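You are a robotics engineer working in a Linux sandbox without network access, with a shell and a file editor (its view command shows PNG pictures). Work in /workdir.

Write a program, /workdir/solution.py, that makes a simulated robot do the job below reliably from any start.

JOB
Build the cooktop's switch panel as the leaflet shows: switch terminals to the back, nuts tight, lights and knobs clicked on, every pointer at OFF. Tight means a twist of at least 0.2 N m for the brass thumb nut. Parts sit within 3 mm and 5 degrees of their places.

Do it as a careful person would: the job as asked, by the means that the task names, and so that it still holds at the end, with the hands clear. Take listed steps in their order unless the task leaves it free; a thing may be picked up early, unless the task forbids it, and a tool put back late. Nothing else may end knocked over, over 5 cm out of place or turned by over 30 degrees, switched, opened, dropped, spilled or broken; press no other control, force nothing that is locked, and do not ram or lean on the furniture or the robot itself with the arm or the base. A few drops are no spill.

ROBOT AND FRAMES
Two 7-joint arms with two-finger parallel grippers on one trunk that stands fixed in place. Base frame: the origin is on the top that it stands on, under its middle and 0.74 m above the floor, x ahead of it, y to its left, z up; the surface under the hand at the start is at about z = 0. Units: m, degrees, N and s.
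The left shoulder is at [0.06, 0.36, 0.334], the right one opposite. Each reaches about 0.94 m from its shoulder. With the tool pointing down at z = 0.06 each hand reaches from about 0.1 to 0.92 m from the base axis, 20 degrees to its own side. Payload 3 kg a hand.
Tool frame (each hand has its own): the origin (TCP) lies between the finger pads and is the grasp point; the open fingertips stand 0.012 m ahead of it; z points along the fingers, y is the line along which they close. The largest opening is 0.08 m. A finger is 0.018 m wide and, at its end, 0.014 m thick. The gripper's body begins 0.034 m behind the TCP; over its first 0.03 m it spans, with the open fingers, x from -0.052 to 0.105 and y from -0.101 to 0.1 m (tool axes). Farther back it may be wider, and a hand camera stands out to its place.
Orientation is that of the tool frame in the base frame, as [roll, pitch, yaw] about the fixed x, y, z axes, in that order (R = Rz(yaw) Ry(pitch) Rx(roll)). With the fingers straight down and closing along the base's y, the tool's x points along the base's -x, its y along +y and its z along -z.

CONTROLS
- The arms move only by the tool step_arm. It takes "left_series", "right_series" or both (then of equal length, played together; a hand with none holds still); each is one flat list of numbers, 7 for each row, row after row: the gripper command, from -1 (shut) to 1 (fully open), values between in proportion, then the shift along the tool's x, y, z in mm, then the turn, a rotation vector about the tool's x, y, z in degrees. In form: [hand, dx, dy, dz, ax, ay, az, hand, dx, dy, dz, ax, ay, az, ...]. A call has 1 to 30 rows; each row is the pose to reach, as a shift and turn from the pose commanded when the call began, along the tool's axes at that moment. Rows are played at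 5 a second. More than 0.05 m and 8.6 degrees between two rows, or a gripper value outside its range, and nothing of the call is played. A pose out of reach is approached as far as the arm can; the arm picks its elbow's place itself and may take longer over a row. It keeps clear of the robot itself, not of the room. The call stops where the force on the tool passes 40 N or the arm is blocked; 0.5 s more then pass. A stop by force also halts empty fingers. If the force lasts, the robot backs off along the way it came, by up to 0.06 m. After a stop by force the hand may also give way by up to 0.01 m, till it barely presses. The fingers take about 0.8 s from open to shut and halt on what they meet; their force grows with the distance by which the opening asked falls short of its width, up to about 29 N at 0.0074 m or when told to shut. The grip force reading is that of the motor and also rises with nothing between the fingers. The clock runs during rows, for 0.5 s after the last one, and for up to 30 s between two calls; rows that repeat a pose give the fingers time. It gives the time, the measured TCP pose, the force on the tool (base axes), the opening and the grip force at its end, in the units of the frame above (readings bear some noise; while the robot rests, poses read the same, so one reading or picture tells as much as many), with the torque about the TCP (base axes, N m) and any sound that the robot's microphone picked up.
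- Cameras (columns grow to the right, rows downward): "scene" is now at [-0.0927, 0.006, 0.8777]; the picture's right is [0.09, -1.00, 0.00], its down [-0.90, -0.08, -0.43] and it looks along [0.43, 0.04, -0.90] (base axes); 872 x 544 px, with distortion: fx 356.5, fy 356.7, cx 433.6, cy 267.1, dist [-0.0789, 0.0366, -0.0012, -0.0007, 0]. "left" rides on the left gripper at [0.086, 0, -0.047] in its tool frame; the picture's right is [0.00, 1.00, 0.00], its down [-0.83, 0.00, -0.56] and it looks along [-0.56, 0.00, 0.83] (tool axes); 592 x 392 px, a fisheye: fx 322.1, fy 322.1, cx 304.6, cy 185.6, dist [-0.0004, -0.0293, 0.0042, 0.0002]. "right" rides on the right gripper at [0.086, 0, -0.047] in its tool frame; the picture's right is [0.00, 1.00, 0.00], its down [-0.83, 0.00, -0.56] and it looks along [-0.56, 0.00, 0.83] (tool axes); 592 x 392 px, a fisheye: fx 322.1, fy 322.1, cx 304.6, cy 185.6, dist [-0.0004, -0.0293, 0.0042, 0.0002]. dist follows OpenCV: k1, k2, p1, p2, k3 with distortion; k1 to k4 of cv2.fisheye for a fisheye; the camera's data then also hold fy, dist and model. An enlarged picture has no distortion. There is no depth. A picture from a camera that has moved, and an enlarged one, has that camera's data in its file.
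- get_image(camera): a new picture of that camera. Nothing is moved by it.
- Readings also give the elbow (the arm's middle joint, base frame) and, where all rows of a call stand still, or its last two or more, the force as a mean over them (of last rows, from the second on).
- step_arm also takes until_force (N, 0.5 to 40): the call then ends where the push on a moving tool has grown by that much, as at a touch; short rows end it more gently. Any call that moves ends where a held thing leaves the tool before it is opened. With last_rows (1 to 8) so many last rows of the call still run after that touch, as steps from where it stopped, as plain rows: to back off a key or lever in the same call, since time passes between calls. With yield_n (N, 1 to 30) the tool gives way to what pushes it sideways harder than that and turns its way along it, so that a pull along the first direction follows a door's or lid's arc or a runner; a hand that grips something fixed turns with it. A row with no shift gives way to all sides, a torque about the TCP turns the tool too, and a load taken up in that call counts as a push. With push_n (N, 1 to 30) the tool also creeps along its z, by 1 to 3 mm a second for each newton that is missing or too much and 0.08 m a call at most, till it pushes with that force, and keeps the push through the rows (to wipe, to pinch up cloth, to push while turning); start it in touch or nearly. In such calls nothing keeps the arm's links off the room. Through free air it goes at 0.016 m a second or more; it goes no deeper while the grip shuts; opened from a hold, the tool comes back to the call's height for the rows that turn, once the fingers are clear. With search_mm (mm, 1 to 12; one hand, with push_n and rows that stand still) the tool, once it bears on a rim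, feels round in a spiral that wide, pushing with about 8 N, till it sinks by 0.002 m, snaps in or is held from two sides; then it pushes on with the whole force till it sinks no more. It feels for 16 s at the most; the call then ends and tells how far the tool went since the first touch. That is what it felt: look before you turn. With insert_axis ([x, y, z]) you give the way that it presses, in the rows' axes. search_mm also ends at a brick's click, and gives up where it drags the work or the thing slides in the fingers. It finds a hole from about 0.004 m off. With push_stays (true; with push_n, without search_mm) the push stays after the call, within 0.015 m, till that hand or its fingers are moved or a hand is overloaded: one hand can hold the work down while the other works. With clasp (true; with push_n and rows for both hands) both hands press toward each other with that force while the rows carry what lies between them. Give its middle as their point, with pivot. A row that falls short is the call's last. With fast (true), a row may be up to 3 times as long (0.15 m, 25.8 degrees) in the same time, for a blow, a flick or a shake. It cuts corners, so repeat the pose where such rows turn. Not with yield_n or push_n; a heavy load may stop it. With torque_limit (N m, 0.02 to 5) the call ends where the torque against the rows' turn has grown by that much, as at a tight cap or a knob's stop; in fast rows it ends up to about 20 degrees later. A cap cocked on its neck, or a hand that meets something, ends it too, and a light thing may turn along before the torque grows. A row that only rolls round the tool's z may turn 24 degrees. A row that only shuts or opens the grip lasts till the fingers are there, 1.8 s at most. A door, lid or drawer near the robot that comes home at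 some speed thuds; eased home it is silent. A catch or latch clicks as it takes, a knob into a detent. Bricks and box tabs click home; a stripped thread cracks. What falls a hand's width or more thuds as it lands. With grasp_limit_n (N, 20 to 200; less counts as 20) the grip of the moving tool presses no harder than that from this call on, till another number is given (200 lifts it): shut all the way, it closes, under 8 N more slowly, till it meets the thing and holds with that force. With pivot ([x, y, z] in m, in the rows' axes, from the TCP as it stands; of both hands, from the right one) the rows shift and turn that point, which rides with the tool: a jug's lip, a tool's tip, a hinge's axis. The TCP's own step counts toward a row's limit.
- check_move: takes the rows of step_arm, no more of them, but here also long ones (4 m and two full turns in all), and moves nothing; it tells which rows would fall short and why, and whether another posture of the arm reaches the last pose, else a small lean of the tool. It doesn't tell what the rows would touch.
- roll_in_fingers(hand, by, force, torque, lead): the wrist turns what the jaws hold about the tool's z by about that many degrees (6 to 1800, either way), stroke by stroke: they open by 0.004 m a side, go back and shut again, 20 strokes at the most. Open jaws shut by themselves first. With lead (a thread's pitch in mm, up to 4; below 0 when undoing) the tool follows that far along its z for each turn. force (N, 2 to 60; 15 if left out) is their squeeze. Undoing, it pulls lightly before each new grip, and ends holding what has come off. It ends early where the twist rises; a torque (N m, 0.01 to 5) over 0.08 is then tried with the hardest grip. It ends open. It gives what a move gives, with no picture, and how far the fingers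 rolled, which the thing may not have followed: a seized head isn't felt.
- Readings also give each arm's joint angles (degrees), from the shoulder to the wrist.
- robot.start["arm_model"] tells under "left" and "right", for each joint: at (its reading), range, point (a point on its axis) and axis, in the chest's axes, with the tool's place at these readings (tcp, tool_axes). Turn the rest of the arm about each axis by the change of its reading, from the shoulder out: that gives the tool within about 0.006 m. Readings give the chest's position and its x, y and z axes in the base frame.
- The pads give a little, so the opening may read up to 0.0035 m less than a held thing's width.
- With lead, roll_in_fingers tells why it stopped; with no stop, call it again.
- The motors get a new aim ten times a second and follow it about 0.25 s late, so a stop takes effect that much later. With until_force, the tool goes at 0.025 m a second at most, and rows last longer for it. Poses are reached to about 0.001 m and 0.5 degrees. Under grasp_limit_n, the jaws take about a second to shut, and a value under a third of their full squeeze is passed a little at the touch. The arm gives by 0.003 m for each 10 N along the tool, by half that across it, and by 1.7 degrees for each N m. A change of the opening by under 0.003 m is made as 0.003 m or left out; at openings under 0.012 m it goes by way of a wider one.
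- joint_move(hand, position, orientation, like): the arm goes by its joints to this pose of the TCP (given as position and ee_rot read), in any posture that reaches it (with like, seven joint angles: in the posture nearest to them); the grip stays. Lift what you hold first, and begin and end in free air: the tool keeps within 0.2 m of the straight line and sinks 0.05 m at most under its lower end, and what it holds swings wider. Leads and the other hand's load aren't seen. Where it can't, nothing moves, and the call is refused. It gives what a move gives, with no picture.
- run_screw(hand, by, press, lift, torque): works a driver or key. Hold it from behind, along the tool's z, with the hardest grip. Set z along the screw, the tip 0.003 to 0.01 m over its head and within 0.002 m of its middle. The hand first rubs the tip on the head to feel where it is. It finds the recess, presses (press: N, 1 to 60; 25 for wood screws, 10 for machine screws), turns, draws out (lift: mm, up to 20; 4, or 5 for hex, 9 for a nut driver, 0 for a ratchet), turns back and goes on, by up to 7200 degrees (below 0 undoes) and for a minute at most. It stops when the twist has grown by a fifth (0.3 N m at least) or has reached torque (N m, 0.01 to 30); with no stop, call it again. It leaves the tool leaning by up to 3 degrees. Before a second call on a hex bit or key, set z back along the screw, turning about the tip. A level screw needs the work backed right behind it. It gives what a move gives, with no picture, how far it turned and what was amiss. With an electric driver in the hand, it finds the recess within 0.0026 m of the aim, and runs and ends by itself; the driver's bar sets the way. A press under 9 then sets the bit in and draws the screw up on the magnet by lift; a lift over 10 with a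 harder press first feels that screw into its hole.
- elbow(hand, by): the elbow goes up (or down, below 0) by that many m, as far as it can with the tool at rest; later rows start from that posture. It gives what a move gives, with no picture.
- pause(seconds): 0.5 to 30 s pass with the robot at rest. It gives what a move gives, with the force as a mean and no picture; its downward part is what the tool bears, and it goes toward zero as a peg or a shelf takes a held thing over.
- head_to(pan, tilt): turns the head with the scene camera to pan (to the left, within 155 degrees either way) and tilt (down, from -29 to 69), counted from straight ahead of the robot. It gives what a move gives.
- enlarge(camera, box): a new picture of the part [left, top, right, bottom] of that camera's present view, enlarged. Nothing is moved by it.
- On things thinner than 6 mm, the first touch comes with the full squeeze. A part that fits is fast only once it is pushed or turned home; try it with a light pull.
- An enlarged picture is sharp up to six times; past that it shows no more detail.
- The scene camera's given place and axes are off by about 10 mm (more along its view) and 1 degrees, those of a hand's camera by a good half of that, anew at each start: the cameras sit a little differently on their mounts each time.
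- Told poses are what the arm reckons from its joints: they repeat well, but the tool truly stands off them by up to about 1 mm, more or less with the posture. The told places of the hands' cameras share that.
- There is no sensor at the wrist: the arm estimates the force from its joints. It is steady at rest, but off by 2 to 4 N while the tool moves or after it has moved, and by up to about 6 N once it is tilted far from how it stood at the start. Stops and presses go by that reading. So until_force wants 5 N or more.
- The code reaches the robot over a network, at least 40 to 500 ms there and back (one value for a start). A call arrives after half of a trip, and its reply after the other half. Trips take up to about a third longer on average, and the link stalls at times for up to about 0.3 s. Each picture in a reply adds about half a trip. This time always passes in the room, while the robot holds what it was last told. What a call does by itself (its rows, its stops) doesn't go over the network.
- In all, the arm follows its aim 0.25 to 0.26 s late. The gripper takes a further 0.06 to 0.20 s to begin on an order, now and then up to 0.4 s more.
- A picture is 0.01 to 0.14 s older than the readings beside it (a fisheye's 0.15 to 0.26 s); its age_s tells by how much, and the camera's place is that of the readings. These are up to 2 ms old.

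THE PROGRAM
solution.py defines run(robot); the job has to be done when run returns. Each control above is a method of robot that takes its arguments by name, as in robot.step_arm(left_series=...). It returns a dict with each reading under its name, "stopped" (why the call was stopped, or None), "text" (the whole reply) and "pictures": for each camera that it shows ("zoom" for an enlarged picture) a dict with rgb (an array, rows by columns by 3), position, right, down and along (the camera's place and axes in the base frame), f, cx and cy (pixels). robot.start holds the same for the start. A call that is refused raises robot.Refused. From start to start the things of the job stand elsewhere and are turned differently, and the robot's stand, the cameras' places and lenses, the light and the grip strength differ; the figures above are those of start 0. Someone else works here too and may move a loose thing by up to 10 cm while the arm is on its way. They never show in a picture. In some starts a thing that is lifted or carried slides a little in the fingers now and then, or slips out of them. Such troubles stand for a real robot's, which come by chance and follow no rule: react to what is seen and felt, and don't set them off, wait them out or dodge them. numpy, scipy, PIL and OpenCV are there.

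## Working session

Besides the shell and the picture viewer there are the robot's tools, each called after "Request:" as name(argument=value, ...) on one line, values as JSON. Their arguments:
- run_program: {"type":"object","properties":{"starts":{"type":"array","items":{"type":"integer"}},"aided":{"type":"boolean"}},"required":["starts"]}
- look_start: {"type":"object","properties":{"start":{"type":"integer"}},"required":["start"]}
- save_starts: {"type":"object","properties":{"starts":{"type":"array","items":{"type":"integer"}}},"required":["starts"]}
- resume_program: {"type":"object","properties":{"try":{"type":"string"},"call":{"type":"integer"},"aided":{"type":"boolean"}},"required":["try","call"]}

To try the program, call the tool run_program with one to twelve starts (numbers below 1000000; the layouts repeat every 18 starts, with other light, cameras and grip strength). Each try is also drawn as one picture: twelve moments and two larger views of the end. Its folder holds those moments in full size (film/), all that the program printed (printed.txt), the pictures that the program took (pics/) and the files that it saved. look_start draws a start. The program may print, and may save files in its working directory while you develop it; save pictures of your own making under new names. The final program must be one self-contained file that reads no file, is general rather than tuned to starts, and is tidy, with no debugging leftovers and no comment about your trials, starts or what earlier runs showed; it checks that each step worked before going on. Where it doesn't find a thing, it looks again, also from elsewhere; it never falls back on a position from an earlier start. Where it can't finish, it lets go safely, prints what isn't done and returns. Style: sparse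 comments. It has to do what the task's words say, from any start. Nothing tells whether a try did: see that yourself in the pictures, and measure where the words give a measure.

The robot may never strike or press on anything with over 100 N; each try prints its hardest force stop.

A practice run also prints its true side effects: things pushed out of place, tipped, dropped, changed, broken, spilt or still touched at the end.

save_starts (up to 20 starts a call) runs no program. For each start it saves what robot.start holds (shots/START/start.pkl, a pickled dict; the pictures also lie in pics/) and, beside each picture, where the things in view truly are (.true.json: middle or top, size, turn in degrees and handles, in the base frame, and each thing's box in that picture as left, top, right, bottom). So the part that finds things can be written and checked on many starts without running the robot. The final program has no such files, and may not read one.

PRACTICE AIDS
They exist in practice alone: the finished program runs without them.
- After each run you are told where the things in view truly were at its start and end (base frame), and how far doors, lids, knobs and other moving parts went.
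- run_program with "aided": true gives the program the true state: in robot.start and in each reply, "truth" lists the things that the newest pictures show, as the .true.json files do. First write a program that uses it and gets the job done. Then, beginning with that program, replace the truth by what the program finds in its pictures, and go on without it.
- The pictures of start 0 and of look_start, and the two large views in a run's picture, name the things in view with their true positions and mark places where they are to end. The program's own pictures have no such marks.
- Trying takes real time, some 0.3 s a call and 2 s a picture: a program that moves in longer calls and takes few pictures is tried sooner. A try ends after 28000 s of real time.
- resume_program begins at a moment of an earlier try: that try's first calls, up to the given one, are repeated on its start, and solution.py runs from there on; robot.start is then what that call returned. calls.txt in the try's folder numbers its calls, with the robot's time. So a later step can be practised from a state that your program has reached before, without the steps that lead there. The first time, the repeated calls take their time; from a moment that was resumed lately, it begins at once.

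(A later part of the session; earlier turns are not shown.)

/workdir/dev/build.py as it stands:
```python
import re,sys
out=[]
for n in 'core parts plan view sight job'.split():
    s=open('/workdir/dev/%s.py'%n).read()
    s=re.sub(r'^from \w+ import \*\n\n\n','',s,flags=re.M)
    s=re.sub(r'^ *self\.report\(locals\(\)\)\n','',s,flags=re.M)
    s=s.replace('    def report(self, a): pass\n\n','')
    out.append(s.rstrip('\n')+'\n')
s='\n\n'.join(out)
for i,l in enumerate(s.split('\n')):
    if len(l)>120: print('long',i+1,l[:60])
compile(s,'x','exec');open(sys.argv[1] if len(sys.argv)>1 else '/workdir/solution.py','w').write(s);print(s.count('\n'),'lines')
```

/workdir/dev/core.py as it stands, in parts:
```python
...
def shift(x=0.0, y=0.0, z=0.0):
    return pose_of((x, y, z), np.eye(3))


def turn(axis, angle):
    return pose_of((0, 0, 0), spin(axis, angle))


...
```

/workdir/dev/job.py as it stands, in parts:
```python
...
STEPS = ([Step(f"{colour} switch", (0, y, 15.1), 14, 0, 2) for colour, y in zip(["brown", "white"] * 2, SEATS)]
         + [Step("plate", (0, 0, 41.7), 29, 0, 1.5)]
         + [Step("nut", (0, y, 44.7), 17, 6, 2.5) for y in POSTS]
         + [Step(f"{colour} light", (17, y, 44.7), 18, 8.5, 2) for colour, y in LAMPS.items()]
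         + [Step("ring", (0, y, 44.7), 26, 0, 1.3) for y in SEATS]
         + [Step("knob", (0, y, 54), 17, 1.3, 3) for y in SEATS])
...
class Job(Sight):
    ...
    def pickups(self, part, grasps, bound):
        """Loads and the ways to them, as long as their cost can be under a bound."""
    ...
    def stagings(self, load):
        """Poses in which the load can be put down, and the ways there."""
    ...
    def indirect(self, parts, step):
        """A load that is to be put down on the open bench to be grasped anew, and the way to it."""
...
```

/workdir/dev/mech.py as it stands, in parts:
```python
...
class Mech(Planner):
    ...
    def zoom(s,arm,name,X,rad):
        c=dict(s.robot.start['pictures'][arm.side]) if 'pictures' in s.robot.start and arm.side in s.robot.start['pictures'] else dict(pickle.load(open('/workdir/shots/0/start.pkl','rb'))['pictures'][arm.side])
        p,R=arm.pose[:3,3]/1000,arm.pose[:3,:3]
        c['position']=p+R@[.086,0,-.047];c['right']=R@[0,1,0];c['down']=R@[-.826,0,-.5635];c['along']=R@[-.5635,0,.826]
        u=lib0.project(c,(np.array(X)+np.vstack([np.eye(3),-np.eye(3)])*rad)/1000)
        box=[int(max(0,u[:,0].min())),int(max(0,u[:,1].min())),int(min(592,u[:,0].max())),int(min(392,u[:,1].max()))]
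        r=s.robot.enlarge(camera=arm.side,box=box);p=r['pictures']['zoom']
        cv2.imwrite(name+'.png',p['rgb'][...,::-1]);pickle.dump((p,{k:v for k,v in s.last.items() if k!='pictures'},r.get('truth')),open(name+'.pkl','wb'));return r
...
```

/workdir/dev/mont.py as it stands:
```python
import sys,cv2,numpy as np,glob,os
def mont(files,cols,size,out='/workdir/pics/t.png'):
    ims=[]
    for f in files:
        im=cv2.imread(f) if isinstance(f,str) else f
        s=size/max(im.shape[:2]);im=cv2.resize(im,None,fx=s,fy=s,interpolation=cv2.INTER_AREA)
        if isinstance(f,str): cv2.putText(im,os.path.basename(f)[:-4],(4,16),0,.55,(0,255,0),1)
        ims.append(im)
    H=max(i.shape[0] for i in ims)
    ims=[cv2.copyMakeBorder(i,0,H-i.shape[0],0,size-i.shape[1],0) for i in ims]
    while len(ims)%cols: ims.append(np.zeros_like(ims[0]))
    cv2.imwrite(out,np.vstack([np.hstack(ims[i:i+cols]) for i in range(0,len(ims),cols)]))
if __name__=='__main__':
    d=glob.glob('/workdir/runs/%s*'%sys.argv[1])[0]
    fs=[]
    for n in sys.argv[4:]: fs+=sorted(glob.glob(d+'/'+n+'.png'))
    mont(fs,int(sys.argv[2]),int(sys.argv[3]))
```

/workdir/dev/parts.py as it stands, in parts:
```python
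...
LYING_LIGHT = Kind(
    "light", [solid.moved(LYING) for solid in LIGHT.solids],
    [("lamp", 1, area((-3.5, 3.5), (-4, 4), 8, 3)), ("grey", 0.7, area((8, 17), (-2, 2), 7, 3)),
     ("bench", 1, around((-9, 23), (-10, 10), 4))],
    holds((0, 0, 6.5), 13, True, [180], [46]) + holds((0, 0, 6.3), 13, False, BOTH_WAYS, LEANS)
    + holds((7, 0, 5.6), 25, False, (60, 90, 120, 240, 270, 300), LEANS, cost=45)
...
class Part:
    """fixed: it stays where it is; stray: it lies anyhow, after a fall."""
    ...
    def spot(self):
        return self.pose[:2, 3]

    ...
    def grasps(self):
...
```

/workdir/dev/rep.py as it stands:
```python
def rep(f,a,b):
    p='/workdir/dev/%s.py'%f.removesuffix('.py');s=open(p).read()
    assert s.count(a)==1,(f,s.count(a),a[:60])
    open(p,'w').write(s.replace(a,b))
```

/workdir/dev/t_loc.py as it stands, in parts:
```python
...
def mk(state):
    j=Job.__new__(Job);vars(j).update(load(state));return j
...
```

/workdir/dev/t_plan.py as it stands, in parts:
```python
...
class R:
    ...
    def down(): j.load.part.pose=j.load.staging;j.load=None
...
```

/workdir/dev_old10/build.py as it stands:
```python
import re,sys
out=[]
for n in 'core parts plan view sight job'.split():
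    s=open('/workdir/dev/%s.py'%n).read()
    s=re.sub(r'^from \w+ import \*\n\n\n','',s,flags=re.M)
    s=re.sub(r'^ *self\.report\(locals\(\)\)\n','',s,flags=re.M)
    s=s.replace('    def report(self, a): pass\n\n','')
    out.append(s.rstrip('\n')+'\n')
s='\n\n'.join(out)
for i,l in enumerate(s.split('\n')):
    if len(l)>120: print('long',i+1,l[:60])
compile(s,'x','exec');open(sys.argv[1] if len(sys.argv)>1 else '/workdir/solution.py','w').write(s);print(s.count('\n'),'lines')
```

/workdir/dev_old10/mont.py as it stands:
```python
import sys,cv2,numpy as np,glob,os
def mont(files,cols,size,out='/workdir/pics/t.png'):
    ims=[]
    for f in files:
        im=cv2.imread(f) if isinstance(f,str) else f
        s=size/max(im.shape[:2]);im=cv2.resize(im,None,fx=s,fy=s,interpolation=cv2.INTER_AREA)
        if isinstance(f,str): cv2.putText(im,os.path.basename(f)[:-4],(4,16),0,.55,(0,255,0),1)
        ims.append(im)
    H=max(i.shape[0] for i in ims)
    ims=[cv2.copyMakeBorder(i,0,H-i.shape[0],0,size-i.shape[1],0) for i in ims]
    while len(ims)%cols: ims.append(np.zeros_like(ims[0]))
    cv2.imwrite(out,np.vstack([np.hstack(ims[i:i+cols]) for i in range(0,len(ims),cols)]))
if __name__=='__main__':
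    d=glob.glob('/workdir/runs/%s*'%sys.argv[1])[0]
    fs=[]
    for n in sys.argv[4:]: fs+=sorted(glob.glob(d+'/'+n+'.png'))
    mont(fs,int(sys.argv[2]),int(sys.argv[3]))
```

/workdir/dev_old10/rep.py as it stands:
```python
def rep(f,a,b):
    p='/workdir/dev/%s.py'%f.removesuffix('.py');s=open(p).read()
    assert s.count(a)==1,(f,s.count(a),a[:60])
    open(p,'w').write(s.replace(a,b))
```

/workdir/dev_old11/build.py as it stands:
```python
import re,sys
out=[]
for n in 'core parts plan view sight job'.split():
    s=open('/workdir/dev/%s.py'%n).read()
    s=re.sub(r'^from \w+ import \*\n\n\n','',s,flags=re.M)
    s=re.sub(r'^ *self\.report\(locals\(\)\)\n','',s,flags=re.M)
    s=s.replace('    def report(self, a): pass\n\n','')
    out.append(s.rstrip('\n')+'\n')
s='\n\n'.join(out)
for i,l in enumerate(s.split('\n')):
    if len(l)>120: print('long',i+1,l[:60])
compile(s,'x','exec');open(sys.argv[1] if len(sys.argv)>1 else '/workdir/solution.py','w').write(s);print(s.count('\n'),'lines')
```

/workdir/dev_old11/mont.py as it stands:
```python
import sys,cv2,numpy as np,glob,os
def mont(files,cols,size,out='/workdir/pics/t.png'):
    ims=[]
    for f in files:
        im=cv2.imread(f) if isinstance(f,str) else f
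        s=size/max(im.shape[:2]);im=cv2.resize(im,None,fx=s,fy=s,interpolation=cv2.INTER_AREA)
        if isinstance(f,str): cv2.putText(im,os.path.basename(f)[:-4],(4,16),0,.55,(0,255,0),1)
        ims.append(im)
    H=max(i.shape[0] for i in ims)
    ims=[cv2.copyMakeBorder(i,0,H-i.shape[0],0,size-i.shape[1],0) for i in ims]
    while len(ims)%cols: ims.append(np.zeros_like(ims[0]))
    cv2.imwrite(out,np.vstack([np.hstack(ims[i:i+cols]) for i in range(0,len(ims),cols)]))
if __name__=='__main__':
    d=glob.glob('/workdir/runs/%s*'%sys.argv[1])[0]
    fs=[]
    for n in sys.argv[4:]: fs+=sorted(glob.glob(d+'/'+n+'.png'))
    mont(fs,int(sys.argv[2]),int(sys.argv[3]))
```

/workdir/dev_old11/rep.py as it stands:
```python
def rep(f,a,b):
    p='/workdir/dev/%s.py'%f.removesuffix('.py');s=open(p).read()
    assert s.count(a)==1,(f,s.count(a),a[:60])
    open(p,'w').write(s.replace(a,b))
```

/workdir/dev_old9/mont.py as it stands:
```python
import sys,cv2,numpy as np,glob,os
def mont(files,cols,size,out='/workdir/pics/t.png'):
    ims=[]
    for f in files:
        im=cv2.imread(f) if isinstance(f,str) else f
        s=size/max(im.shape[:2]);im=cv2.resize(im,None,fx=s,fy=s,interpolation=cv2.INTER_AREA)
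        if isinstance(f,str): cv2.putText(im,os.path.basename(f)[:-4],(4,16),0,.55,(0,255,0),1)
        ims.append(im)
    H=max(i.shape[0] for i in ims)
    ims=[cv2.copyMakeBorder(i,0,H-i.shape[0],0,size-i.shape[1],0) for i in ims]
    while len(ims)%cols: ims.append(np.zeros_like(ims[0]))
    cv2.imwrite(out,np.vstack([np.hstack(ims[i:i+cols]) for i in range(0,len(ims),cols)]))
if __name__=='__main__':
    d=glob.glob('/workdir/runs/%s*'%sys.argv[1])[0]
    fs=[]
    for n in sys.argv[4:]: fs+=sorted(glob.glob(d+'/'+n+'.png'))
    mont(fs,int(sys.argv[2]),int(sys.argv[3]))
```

```bash
cd /workdir; cat > /tmp/f.py <<'E'
import sys;sys.path.insert(0,'/workdir/dev')
from t_loc import *
f=sorted(glob.glob('/workdir/runs/*_start6/state_07.pkl')+glob.glob('/workdir/runs/*_start24/state_07.pkl'))[-1];print(f)
j=mk(f);j.barred=[];j.parts=[p for p in j.parts if p.name!='red light']
print([(p.name,p.spot.round()) for p in j.parts if norm(p.spot-(182,-141))<150])
for yaw in eval(sys.argv[1]):
    p=Part(LYING_LIGHT,shift(182,-141)@turn('z',yaw)@shift(-7),'red');j.parts.append(p);t=time.time()
    P=list(j.pickups(p,p.grasps(),lambda:np.inf));P.sort(key=lambda e:e[1].cost)
    print(yaw,len(P),[(l.arm.side[0],round(w.cost),l.grasp.width) for l,w in P[:9]],'%.0fs'%(time.time()-t),flush=True)
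    l,w=j.indirect([p],STEPS[7]);print('  indirect',l and (l.arm.side,w.cost),'%.0fs'%(time.time()-t),flush=True)
    j.parts.remove(p)
E
export OMP_NUM_THREADS=1; timeout 60 python /tmp/f.py "(100,10)" & timeout 60 python /tmp/f.py "(280,190)"; wait; python - <<'E'
import glob,os,sys
sys.path.insert(0,'/workdir/dev');import mont
F=sorted(glob.glob('/workdir/runs/072_start114/pics/*zoom.png'),key=lambda f:int(os.path.basename(f).split('_')[0]))
mont.mont(F[-6:],3,400)
E
tail -22 runs/072_start114/calls.txt | tr '\n' ';'
```

```text
/workdir/runs/052_start24/state_07.pkl
[('panel', array([303., -65.])), ('ring', array([ 122., -212.])), ('ring', array([  70., -124.])), ('brown switch', array([303., -98.])), ('white switch', array([ 304., -164.])), ('plate', array([303., -65.])), ('nut', array([ 304., -217.]))]
100 131 [('l', 8, 13), ('l', 14, 13), ('l', 24, 13), ('l', 26, 13), ('l', 30, 13), ('l', 32, 13), ('l', 35, 16), ('l', 37, 16), ('l', 42, 16)] 5s
/workdir/runs/052_start24/state_07.pkl
[('panel', array([303., -65.])), ('ring', array([ 122., -212.])), ('ring', array([  70., -124.])), ('brown switch', array([303., -98.])), ('white switch', array([ 304., -164.])), ('plate', array([303., -65.])), ('nut', array([ 304., -217.]))]
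280 137 [('l', 8, 13), ('l', 14, 13), ('l', 24, 13), ('l', 26, 13), ('l', 30, 13), ('l', 32, 13), ('l', 33, 16), ('l', 37, 16), ('l', 40, 16)] 5s
  indirect ('left', np.float64(24.26304858798564)) 11s
190 150 [('l', 10, 13), ('l', 19, 13), ('l', 28, 13), ('l', 34, 16), ('l', 36, 13), ('l', 36, 16), ('l', 37, 13), ('l', 39, 13), ('l', 42, 16)] 5s
  indirect None 17s
  indirect ('left', np.float64(33.60020186516971)) 12s
10 132 [('l', 10, 13), ('l', 19, 13), ('l', 28, 13), ('l', 36, 16), ('l', 37, 13), ('l', 37, 13), ('l', 39, 13), ('l', 39, 16), ('l', 48, 16)] 6s
  indirect ('left', np.float64(35.80052169331829)) 14s
826 2347.7 s joint_move;827 2349.0 s pause;828 2349.3 s enlarge;829 2355.5 s joint_move;830 2356.8 s pause;831 2357.1 s enlarge;832 2359.5 s joint_move;833 2360.8 s pause;834 2361.1 s enlarge;835 2380.1 s joint_move;836 2381.4 s pause;837 2381.7 s enlarge;838 2387.9 s joint_move;839 2389.3 s pause;840 2389.6 s enlarge;841 2391.9 s joint_move;842 2393.2 s pause;843 2393.5 s enlarge;844 2414.0 s joint_move;845 2416.2 s joint_move;846 2419.7 s joint_move;847 2422.3 s joint_move;
```

View /workdir/pics/t.png

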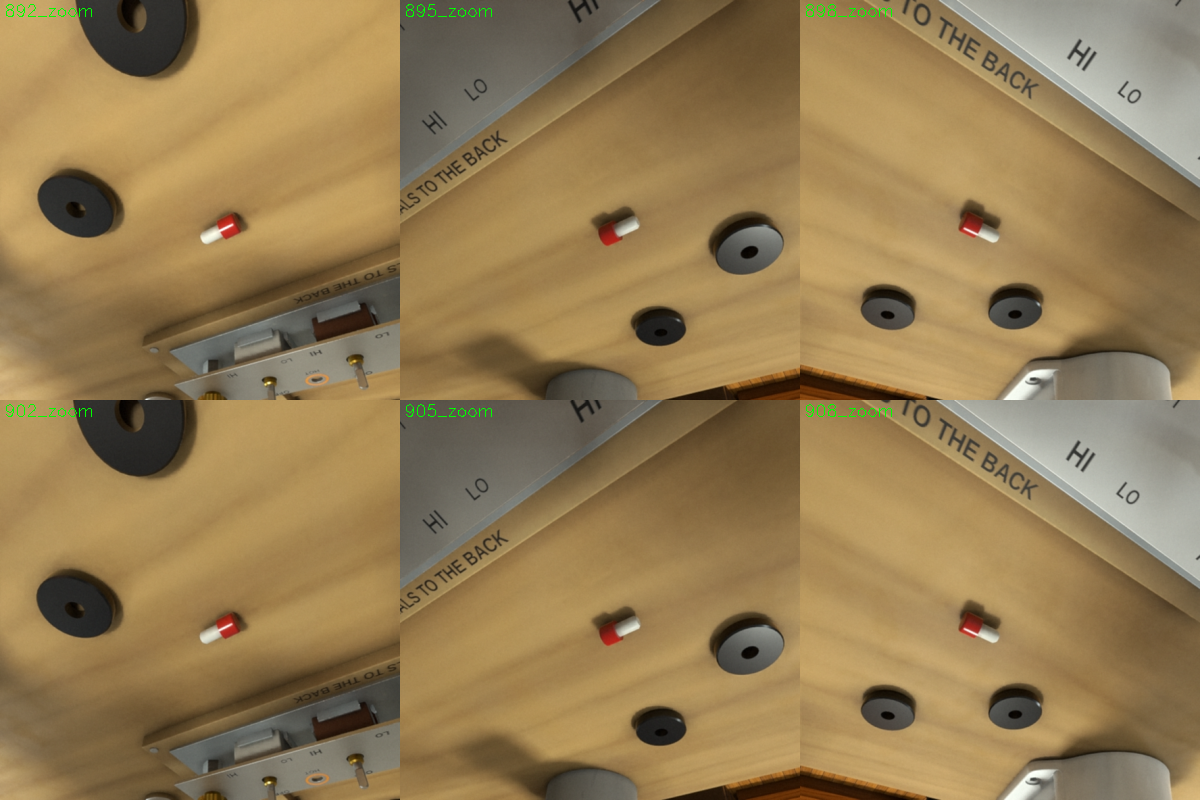

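```bash
cd /workdir; python - <<'E'
import sys;sys.path.insert(0,'/workdir/dev')
from rep import rep
rep('job','itertools.islice(self.stagings(load), 12):','itertools.islice(self.stagings(load), 80):')
rep('job','''                costs.append((onward + down.cost + 4 * len(costs), pose))
''','''                costs.append((onward + down.cost + 4 * len(costs), pose))
                if len(costs) >= 12 and any(cost < np.inf for cost, _ in costs):
                    break
''')
E
sed -i "s/print('  indirect',l and (l.arm.side,w.cost)/print('  indirect',yaw,l and (l.arm.side,w.cost,l.staging[:2,3])/" /tmp/f.py
export OMP_NUM_THREADS=1; timeout 45 python /tmp/f.py "(100,)" | tail -1 & timeout 45 python /tmp/f.py "(280,)" | tail -1; wait; python dev/build.py
```

```text
  indirect 100 ('left', np.float64(8.186056932907668), array([ 463.93, -251.22])) 9s
  indirect 280 ('left', np.float64(8.298323861265246), array([ 503.64, -172.81])) 9s
2144 lines
```

Request:
run_program(starts=[117,118,122,123,125,132])

```text
start 117: the program ran to its end; ended at 1625 s after 959 calls; force stops 0; side effects: none; picture: runs/073_start117/film.png
truly, at the start (base frame, m): brown burner switch middle [0.17, 0.019, 0.026], turned -38.0 degrees; white burner switch middle [0.261, 0.29, 0.026], turned -73.0 degrees; brown burner switch middle [0.262, 0.119, 0.026], turned 175.0 degrees; white burner switch middle [0.363, 0.113, 0.026], turned 74.0 degrees; dial plate middle [0.421, -0.136, 0.018], turned -93.0 degrees; dial ring middle [0.22, -0.425, 0.005], turned 79.0 degrees; dial ring middle [0.502, -0.621, 0.005], turned 10.0 degrees; dial ring middle [0.14, -0.157, 0.005], turned -144.0 degrees; dial ring middle [0.146, -0.525, 0.005], turned 146.0 degrees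; brass thumb nut middle [0.196, -0.616, 0.008], turned 47.0 degrees; brass thumb nut middle [0.337, -0.689, 0.008], turned 107.0 degrees; red pilot light middle [0.457, 0.178, 0.018], turned 83.0 degrees; orange pilot light middle [0.5, 0.084, 0.007], turned -13.0 degrees; burner knob middle [0.297, -0.427, 0.012], turned -117.0 degrees; burner knob middle [0.372, -0.513, 0.012], turned -108.0 degrees; burner knob middle [0.545, -0.384, 0.012], turned 53.0 degrees
truly, at the end (base frame, m): brown burner switch middle [0.308, -0.066, 0.041], turned -90.0 degrees; white burner switch middle [0.308, -0.264, 0.041], turned -90.0 degrees; brown burner switch middle [0.308, -0.197, 0.041], turned -90.0 degrees; white burner switch middle [0.307, -0.131, 0.041], turned -90.0 degrees; dial plate middle [0.304, -0.165, 0.043], turned -90.0 degrees; dial ring middle [0.304, -0.264, 0.049], turned 47.0 degrees; dial ring middle [0.303, -0.131, 0.049], turned 75.0 degrees; dial ring middle [0.303, -0.066, 0.049], turned -114.0 degrees; dial ring middle [0.304, -0.197, 0.049], turned -34.0 degrees; brass thumb nut middle [0.303, -0.317, 0.052], turned 35.0 degrees; brass thumb nut middle [0.303, -0.013, 0.052], turned 33.0 degrees; red pilot light middle [0.321, -0.099, 0.043], turned 54.0 degrees; orange pilot light middle [0.321, -0.231, 0.043], turned 6.0 degrees; burner knob middle [0.304, -0.197, 0.066], turned -90.0 degrees; burner knob middle [0.303, -0.066, 0.066], turned -90.0 degrees; burner knob middle [0.304, -0.264, 0.066], turned -90.0 degrees
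Trying again: the fingers did not get hold of the brown switch.
Trying again: the brown switch is not where it was.
Trying again: a part slipped out of the fingers.
Trying again: joint_move was refused: it found no way there; nothing moved.
Trying again: joint_move was refused: it found no way there; nothing moved.
Trying again: joint_move was refused: it found no way there; nothing moved.
Trying again: the orange light lies otherwise than thought.
Trying again: the hand did not get over the seat of the knob at +99 mm.
Trying again: the knob sits askew in the fingers.
The switch panel is built.

start 118: the program ran to its end; ended at 2037 s after 1104 calls; force stops 1, the hardest at 52 N; side effects: none; picture: runs/073_start118/film.png
truly, at the start (base frame, m): brown burner switch middle [0.252, -0.124, 0.026], turned -79.0 degrees; white burner switch middle [0.199, -0.014, 0.026], turned -153.0 degrees; brown burner switch middle [0.34, -0.092, 0.026], turned -125.0 degrees; white burner switch middle [0.359, 0.015, 0.026], turned -70.0 degrees; dial plate middle [0.41, -0.349, 0.018], turned -88.0 degrees; dial ring middle [0.304, -0.676, 0.005], turned 94.0 degrees; dial ring middle [0.396, -0.574, 0.005], turned 66.0 degrees; dial ring middle [0.155, -0.85, 0.005], turned 82.0 degrees; brass thumb nut middle [0.132, -0.746, 0.008], turned 26.0 degrees; brass thumb nut middle [0.242, -0.751, 0.008], turned 62.0 degrees; red pilot light middle [0.417, -0.124, 0.007], turned -74.0 degrees; orange pilot light middle [0.541, -0.317, 0.006], turned 15.0 degrees; burner knob middle [0.472, -0.617, 0.012], turned -57.0 degrees; burner knob middle [0.336, -0.775, 0.012], turned 175.0 degrees; burner knob middle [0.483, -0.541, 0.012], turned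 -92.0 degrees; burner knob middle [0.379, -0.651, 0.012], turned -107.0 degrees
truly, at the end (base frame, m): brown burner switch middle [0.308, -0.398, 0.041], turned -90.0 degrees; white burner switch middle [0.308, -0.464, 0.041], turned -90.0 degrees; brown burner switch middle [0.308, -0.266, 0.041], turned -90.0 degrees; white burner switch middle [0.307, -0.332, 0.041], turned -90.0 degrees; dial plate middle [0.303, -0.365, 0.043], turned -90.0 degrees; dial ring middle [0.303, -0.464, 0.049], turned 16.0 degrees; dial ring middle [0.303, -0.399, 0.049], turned 154.0 degrees; dial ring middle [0.303, -0.266, 0.049], turned -114.0 degrees; dial ring middle [0.303, -0.332, 0.049], turned 52.0 degrees; brass thumb nut middle [0.303, -0.517, 0.052], turned 44.0 degrees; brass thumb nut middle [0.303, -0.213, 0.052], turned 66.0 degrees; red pilot light middle [0.32, -0.299, 0.043], turned -31.0 degrees; orange pilot light middle [0.32, -0.431, 0.043], turned -39.0 degrees; burner knob middle [0.303, -0.266, 0.066], turned -90.0 degrees; burner knob middle [0.303, -0.464, 0.066], turned -90.0 degrees; burner knob middle [0.303, -0.332, 0.066], turned -90.0 degrees
Trying again: the white switch lies otherwise than thought.
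Trying again: the white switch lies otherwise than thought.
Trying again: the white switch lies otherwise than thought.
Trying again: the white switch lies otherwise than thought.
Trying again: the white switch lies otherwise than thought.
Trying again: the white switch lies otherwise than thought.
Trying again: the white switch lies otherwise than thought.
Trying again: the white switch lies otherwise than thought.
Trying again: the white switch lies otherwise than thought.
Trying again: the white switch lies otherwise than thought.
Trying again: the white switch lies otherwise than thought.
Trying again: the white switch lies otherwise than thought.
Trying again: the white switch lies otherwise than thought.
Trying again: the white switch lies otherwise than thought.
Trying again: the white switch lies otherwise than thought.
Trying again: the white switch lies otherwise than thought.
Trying again: the white switch lies otherwise than thought.
Trying again: the white switch lies otherwise than thought.
Trying again: the white switch lies otherwise than thought.
Trying again: the white switch lies otherwise than thought.
Trying again: the white switch is not where it was.
Trying again: the red light lies otherwise than thought.
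Trying again: the orange light lies otherwise than thought.
Trying again: a part slipped out of the fingers.
Trying again: the fingers did not get hold of the knob.
Trying again: the knob is not where it was.
The switch panel is built.

start 122: the program ran to its end; ended at 1725 s after 942 calls; force stops 1, the hardest at 50 N; side effects: none; picture: runs/073_start122/film.png
truly, at the start (base frame, m): brown burner switch middle [0.216, 0.092, 0.026], turned 29.0 degrees; white burner switch middle [0.234, 0.185, 0.026], turned -79.0 degrees; brown burner switch middle [0.387, 0.115, 0.026], turned -49.0 degrees; white burner switch middle [0.467, 0.247, 0.026], turned 83.0 degrees; dial plate middle [0.462, -0.165, 0.018], turned -90.0 degrees; dial ring middle [0.181, -0.342, 0.005], turned -91.0 degrees; dial ring middle [0.295, -0.409, 0.005], turned 87.0 degrees; dial ring middle [0.252, -0.649, 0.005], turned 25.0 degrees; dial ring middle [0.144, -0.494, 0.005], turned 23.0 degrees; brass thumb nut middle [0.18, -0.593, 0.008], turned 142.0 degrees; brass thumb nut middle [0.395, -0.586, 0.008], turned 72.0 degrees; red pilot light middle [0.396, 0.244, 0.006], turned -60.0 degrees; orange pilot light middle [0.475, 0.067, 0.006], turned -100.0 degrees; burner knob middle [0.392, -0.371, 0.012], turned -87.0 degrees; burner knob middle [0.345, -0.496, 0.012], turned -143.0 degrees; burner knob middle [0.472, -0.416, 0.012], turned -108.0 degrees
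truly, at the end (base frame, m): brown burner switch middle [0.308, -0.198, 0.041], turned -90.0 degrees; white burner switch middle [0.308, -0.132, 0.041], turned -90.0 degrees; brown burner switch middle [0.308, -0.066, 0.041], turned -90.0 degrees; white burner switch middle [0.307, -0.264, 0.041], turned -90.0 degrees; dial plate middle [0.303, -0.165, 0.043], turned -90.0 degrees; dial ring middle [0.303, -0.066, 0.049], turned 14.0 degrees; dial ring middle [0.303, -0.198, 0.049], turned -123.0 degrees; dial ring middle [0.303, -0.132, 0.049], turned 175.0 degrees; dial ring middle [0.303, -0.264, 0.049], turned 142.0 degrees; brass thumb nut middle [0.303, -0.317, 0.052], turned 123.0 degrees; brass thumb nut middle [0.303, -0.013, 0.052], turned -144.0 degrees; red pilot light middle [0.32, -0.099, 0.043], turned -38.0 degrees; orange pilot light middle [0.32, -0.231, 0.043], turned 36.0 degrees; burner knob middle [0.303, -0.198, 0.066], turned -90.0 degrees; burner knob middle [0.303, -0.264, 0.066], turned -90.0 degrees; burner knob middle [0.303, -0.066, 0.066], turned -90.0 degrees
Trying again: the ring lies otherwise than thought.
Trying again: the orange light is not where it was.
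Trying again: the orange light is not where it was.
Trying again: the orange light is not where it was.
Trying again: the orange light lies otherwise than thought.
Trying again: the orange light lies otherwise than thought.
Trying again: the ring is not where it was.
Trying again: the ring is not where it was.
The switch panel is built.

start 123: the program ran to its end; ended at 1556 s after 937 calls; force stops 0; side effects: none; picture: runs/073_start123/film.png
truly, at the start (base frame, m): brown burner switch middle [0.136, -0.187, 0.026], turned -120.0 degrees; white burner switch middle [0.114, -0.061, 0.026], turned 103.0 degrees; brown burner switch middle [0.252, -0.206, 0.026], turned -125.0 degrees; white burner switch middle [0.359, -0.141, 0.026], turned 93.0 degrees; dial plate middle [0.436, -0.427, 0.018], turned -84.0 degrees; dial ring middle [0.516, -0.683, 0.005], turned -63.0 degrees; dial ring middle [0.083, -0.753, 0.005], turned 88.0 degrees; dial ring middle [0.097, -0.663, 0.005], turned -138.0 degrees; dial ring middle [0.079, -0.545, 0.005], turned 179.0 degrees; brass thumb nut middle [0.408, -0.809, 0.008], turned -98.0 degrees; brass thumb nut middle [0.295, -0.855, 0.008], turned -127.0 degrees; red pilot light middle [0.437, -0.126, 0.007], turned 1.0 degrees; orange pilot light middle [0.516, -0.215, 0.007], turned -174.0 degrees; burner knob middle [0.424, -0.678, 0.012], turned 110.0 degrees; burner knob middle [0.375, -0.863, 0.012], turned 161.0 degrees; burner knob middle [0.528, -0.615, 0.012], turned 83.0 degrees
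truly, at the end (base frame, m): brown burner switch middle [0.307, -0.498, 0.041], turned -90.0 degrees; white burner switch middle [0.307, -0.564, 0.041], turned -90.0 degrees; brown burner switch middle [0.307, -0.366, 0.041], turned -90.0 degrees; white burner switch middle [0.307, -0.433, 0.041], turned -90.0 degrees; dial plate middle [0.302, -0.465, 0.043], turned -90.0 degrees; dial ring middle [0.302, -0.366, 0.049], turned 57.0 degrees; dial ring middle [0.303, -0.432, 0.049], turned -32.0 degrees; dial ring middle [0.303, -0.498, 0.049], turned -168.0 degrees; dial ring middle [0.302, -0.564, 0.049], turned -151.0 degrees; brass thumb nut middle [0.303, -0.313, 0.052], turned -73.0 degrees; brass thumb nut middle [0.303, -0.617, 0.052], turned -84.0 degrees; red pilot light middle [0.319, -0.399, 0.043], turned -67.0 degrees; orange pilot light middle [0.319, -0.531, 0.043], turned -24.0 degrees; burner knob middle [0.302, -0.433, 0.066], turned -90.0 degrees; burner knob middle [0.303, -0.564, 0.066], turned -90.0 degrees; burner knob middle [0.302, -0.366, 0.066], turned -90.0 degrees
Trying again: the way to the red light is not clear.
Trying again: the fingers did not get hold of the red light.
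Trying again: the red light is not where it was.
Trying again: the orange light lies otherwise than thought.
The switch panel is built.

start 125: the program ran to its end; ended at 1885 s after 1026 calls; force stops 1, the hardest at 43 N; side effects: none; picture: runs/073_start125/film.png
truly, at the start (base frame, m): brown burner switch middle [0.185, 0.236, 0.026], turned -176.0 degrees; white burner switch middle [0.309, 0.435, 0.026], turned -92.0 degrees; brown burner switch middle [0.272, 0.36, 0.026], turned -97.0 degrees; white burner switch middle [0.387, 0.451, 0.026], turned -10.0 degrees; dial plate middle [0.412, 0.069, 0.018], turned -92.0 degrees; dial ring middle [0.468, -0.366, 0.005], turned -171.0 degrees; dial ring middle [0.352, -0.171, 0.005], turned 166.0 degrees; dial ring middle [0.127, 0.002, 0.005], turned -139.0 degrees; dial ring middle [0.201, -0.024, 0.005], turned 100.0 degrees; brass thumb nut middle [0.179, -0.191, 0.008], turned 122.0 degrees; brass thumb nut middle [0.304, -0.291, 0.008], turned 57.0 degrees; red pilot light middle [0.37, 0.363, 0.007], turned -167.0 degrees; orange pilot light middle [0.422, 0.298, 0.007], turned 12.0 degrees; burner knob middle [0.438, -0.16, 0.012], turned -70.0 degrees; burner knob middle [0.386, -0.264, 0.012], turned 56.0 degrees; burner knob middle [0.51, -0.121, 0.012], turned 124.0 degrees
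truly, at the end (base frame, m): brown burner switch middle [0.307, 0.184, 0.041], turned -90.0 degrees; white burner switch middle [0.308, -0.014, 0.041], turned -90.0 degrees; brown burner switch middle [0.308, 0.053, 0.041], turned -90.0 degrees; white burner switch middle [0.308, 0.119, 0.041], turned -90.0 degrees; dial plate middle [0.303, 0.085, 0.043], turned -90.0 degrees; dial ring middle [0.304, 0.053, 0.049], turned -171.0 degrees; dial ring middle [0.303, 0.184, 0.049], turned -105.0 degrees; dial ring middle [0.303, -0.014, 0.049], turned -47.0 degrees; dial ring middle [0.303, 0.118, 0.049], turned -170.0 degrees; brass thumb nut middle [0.303, -0.067, 0.052], turned 108.0 degrees; brass thumb nut middle [0.303, 0.237, 0.052], turned -45.0 degrees; red pilot light middle [0.32, 0.151, 0.043], turned -17.0 degrees; orange pilot light middle [0.32, 0.019, 0.043], turned -19.0 degrees; burner knob middle [0.303, 0.119, 0.066], turned -90.0 degrees; burner knob middle [0.304, 0.053, 0.066], turned -90.0 degrees; burner knob middle [0.303, 0.184, 0.066], turned -90.0 degrees
Trying again: the brown switch is not where it was.
Trying again: the white switch at +33 mm did not go in.
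Trying again: the white switch is not where it was.
Trying again: a part slipped out of the fingers.
Trying again: the red light lies otherwise than thought.
Trying again: the ring is not where it was.
Trying again: the ring is not where it was.
Trying again: the knob is not where it was.
Trying again: the right arm was stopped on its way.
Trying again: a part slipped out of the fingers.
The switch panel is built.

start 132: the program ran to its end; ended at 1580 s after 827 calls; force stops 0; side effects: none; picture: runs/073_start132/film.png
truly, at the start (base frame, m): brown burner switch middle [0.195, 0.186, 0.026], turned -33.0 degrees; white burner switch middle [0.281, 0.309, 0.026], turned -124.0 degrees; brown burner switch middle [0.305, 0.238, 0.026], turned -92.0 degrees; white burner switch middle [0.393, 0.254, 0.026], turned -101.0 degrees; dial plate middle [0.413, -0.065, 0.018], turned -89.0 degrees; dial ring middle [0.075, -0.119, 0.005], turned 18.0 degrees; dial ring middle [0.127, -0.204, 0.005], turned 84.0 degrees; dial ring middle [0.379, -0.466, 0.005], turned -70.0 degrees; dial ring middle [0.514, -0.094, 0.005], turned 65.0 degrees; brass thumb nut middle [0.272, -0.526, 0.008], turned -151.0 degrees; brass thumb nut middle [0.345, -0.545, 0.008], turned -8.0 degrees; red pilot light middle [0.369, 0.163, 0.006], turned 171.0 degrees; orange pilot light middle [0.521, 0.122, 0.006], turned -4.0 degrees; burner knob middle [0.363, -0.325, 0.012], turned 177.0 degrees; burner knob middle [0.502, -0.425, 0.012], turned -167.0 degrees; burner knob middle [0.524, -0.279, 0.012], turned -120.0 degrees
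truly, at the end (base frame, m): brown burner switch middle [0.308, 0.034, 0.041], turned -90.0 degrees; white burner switch middle [0.308, -0.164, 0.041], turned -90.0 degrees; brown burner switch middle [0.308, -0.098, 0.041], turned -90.0 degrees; white burner switch middle [0.308, -0.032, 0.041], turned -90.0 degrees; dial plate middle [0.304, -0.064, 0.043], turned -90.0 degrees; dial ring middle [0.303, -0.032, 0.049], turned 108.0 degrees; dial ring middle [0.303, -0.098, 0.049], turned 114.0 degrees; dial ring middle [0.303, -0.164, 0.049], turned -41.0 degrees; dial ring middle [0.303, 0.034, 0.049], turned 6.0 degrees; brass thumb nut middle [0.303, -0.217, 0.052], turned -117.0 degrees; brass thumb nut middle [0.303, 0.087, 0.052], turned 125.0 degrees; red pilot light middle [0.32, 0.002, 0.043], turned 62.0 degrees; orange pilot light middle [0.321, -0.13, 0.043], turned -38.0 degrees; burner knob middle [0.304, -0.164, 0.066], turned -89.0 degrees; burner knob middle [0.303, -0.098, 0.066], turned -90.0 degrees; burner knob middle [0.304, -0.032, 0.066], turned -90.0 degrees
Trying again: the red light lies otherwise than thought.
Trying again: the red light lies otherwise than thought.
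Trying again: the fingers did not get hold of the red light.
Trying again: the fingers did not get hold of the red light.
Trying again: the orange light lies otherwise than thought.
The switch panel is built.
```

```bash
cd /workdir; cmp solution.py runs/073_start132/solution.py && echo "same file as run"; python - <<'E'
import glob,os,sys
sys.path.insert(0,'/workdir/dev');import mont,cv2
ims=[]
for r in ['072_start131','072_start115','072_start116']+['073_start%d'%n for n in (117,118,122,123,125,132)]:
    F=sorted(glob.glob('/workdir/runs/%s/pics/*zoom.png'%r),key=lambda f:int(os.path.basename(f).split('_')[0]))
    im=cv2.imread(F[-1]);cv2.putText(im,r[4:],(6,28),0,.9,(0,255,0),2);ims.append(im)
mont.mont(ims,3,440)
E
```

```text
same file as run
```

View /workdir/pics/t.png

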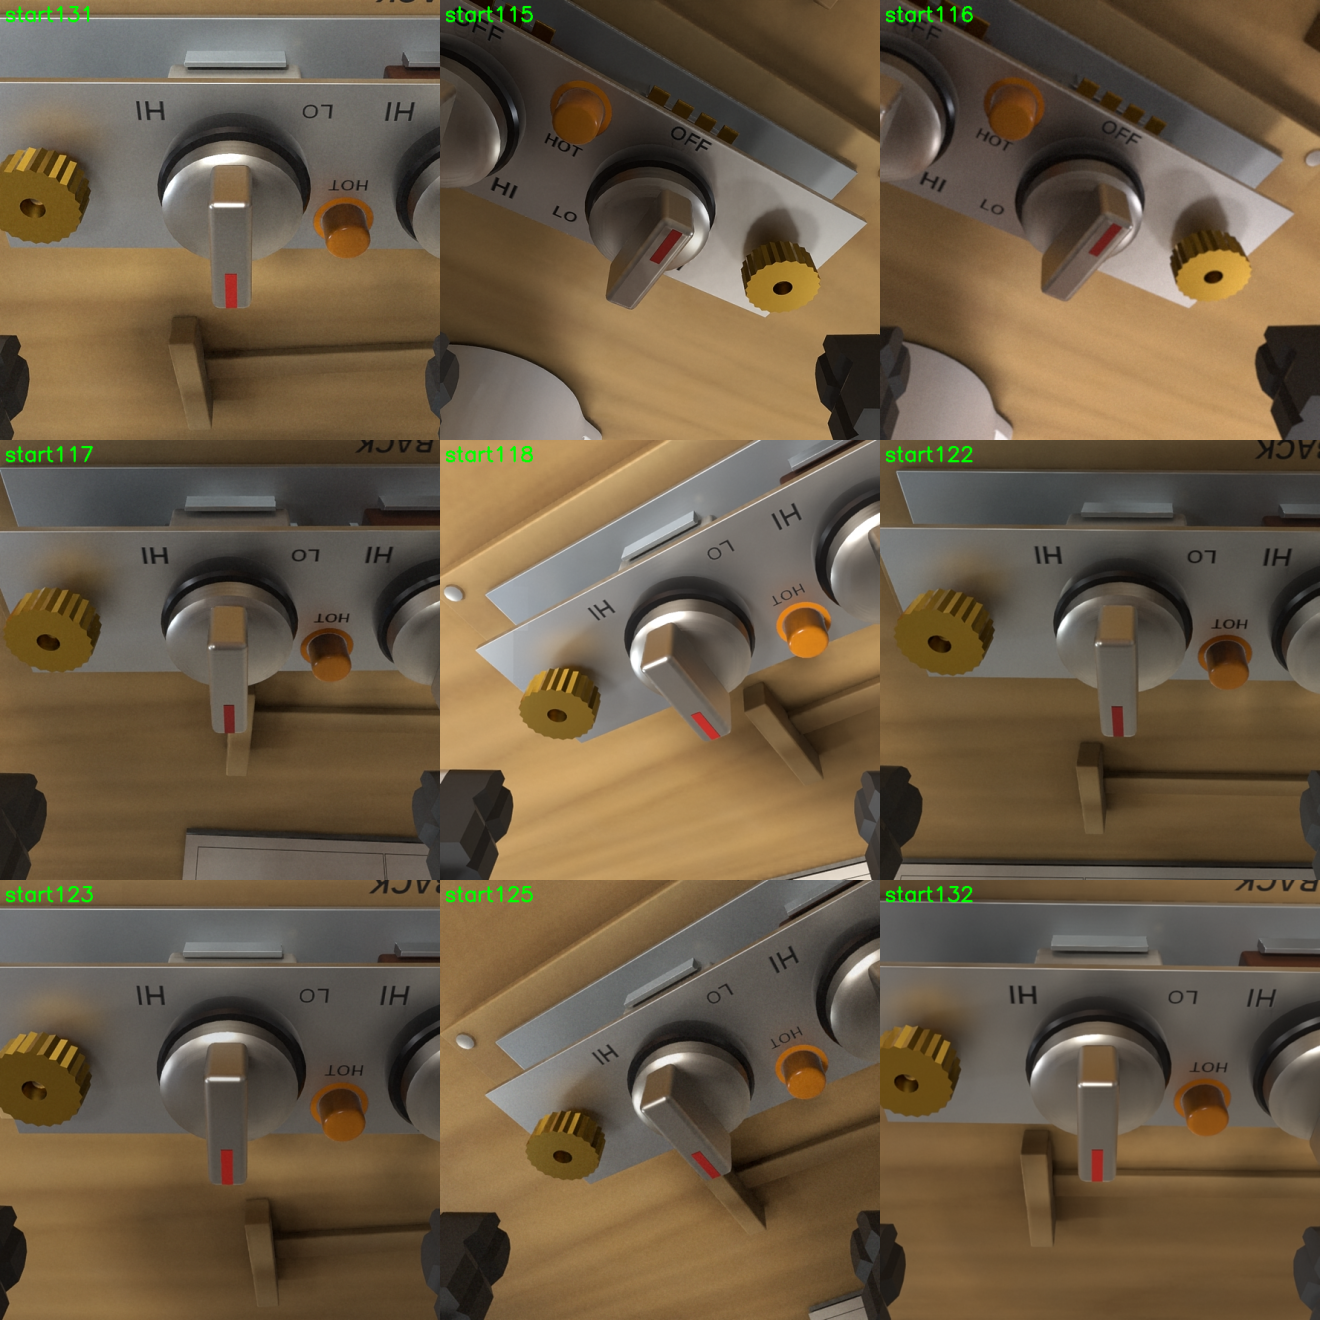

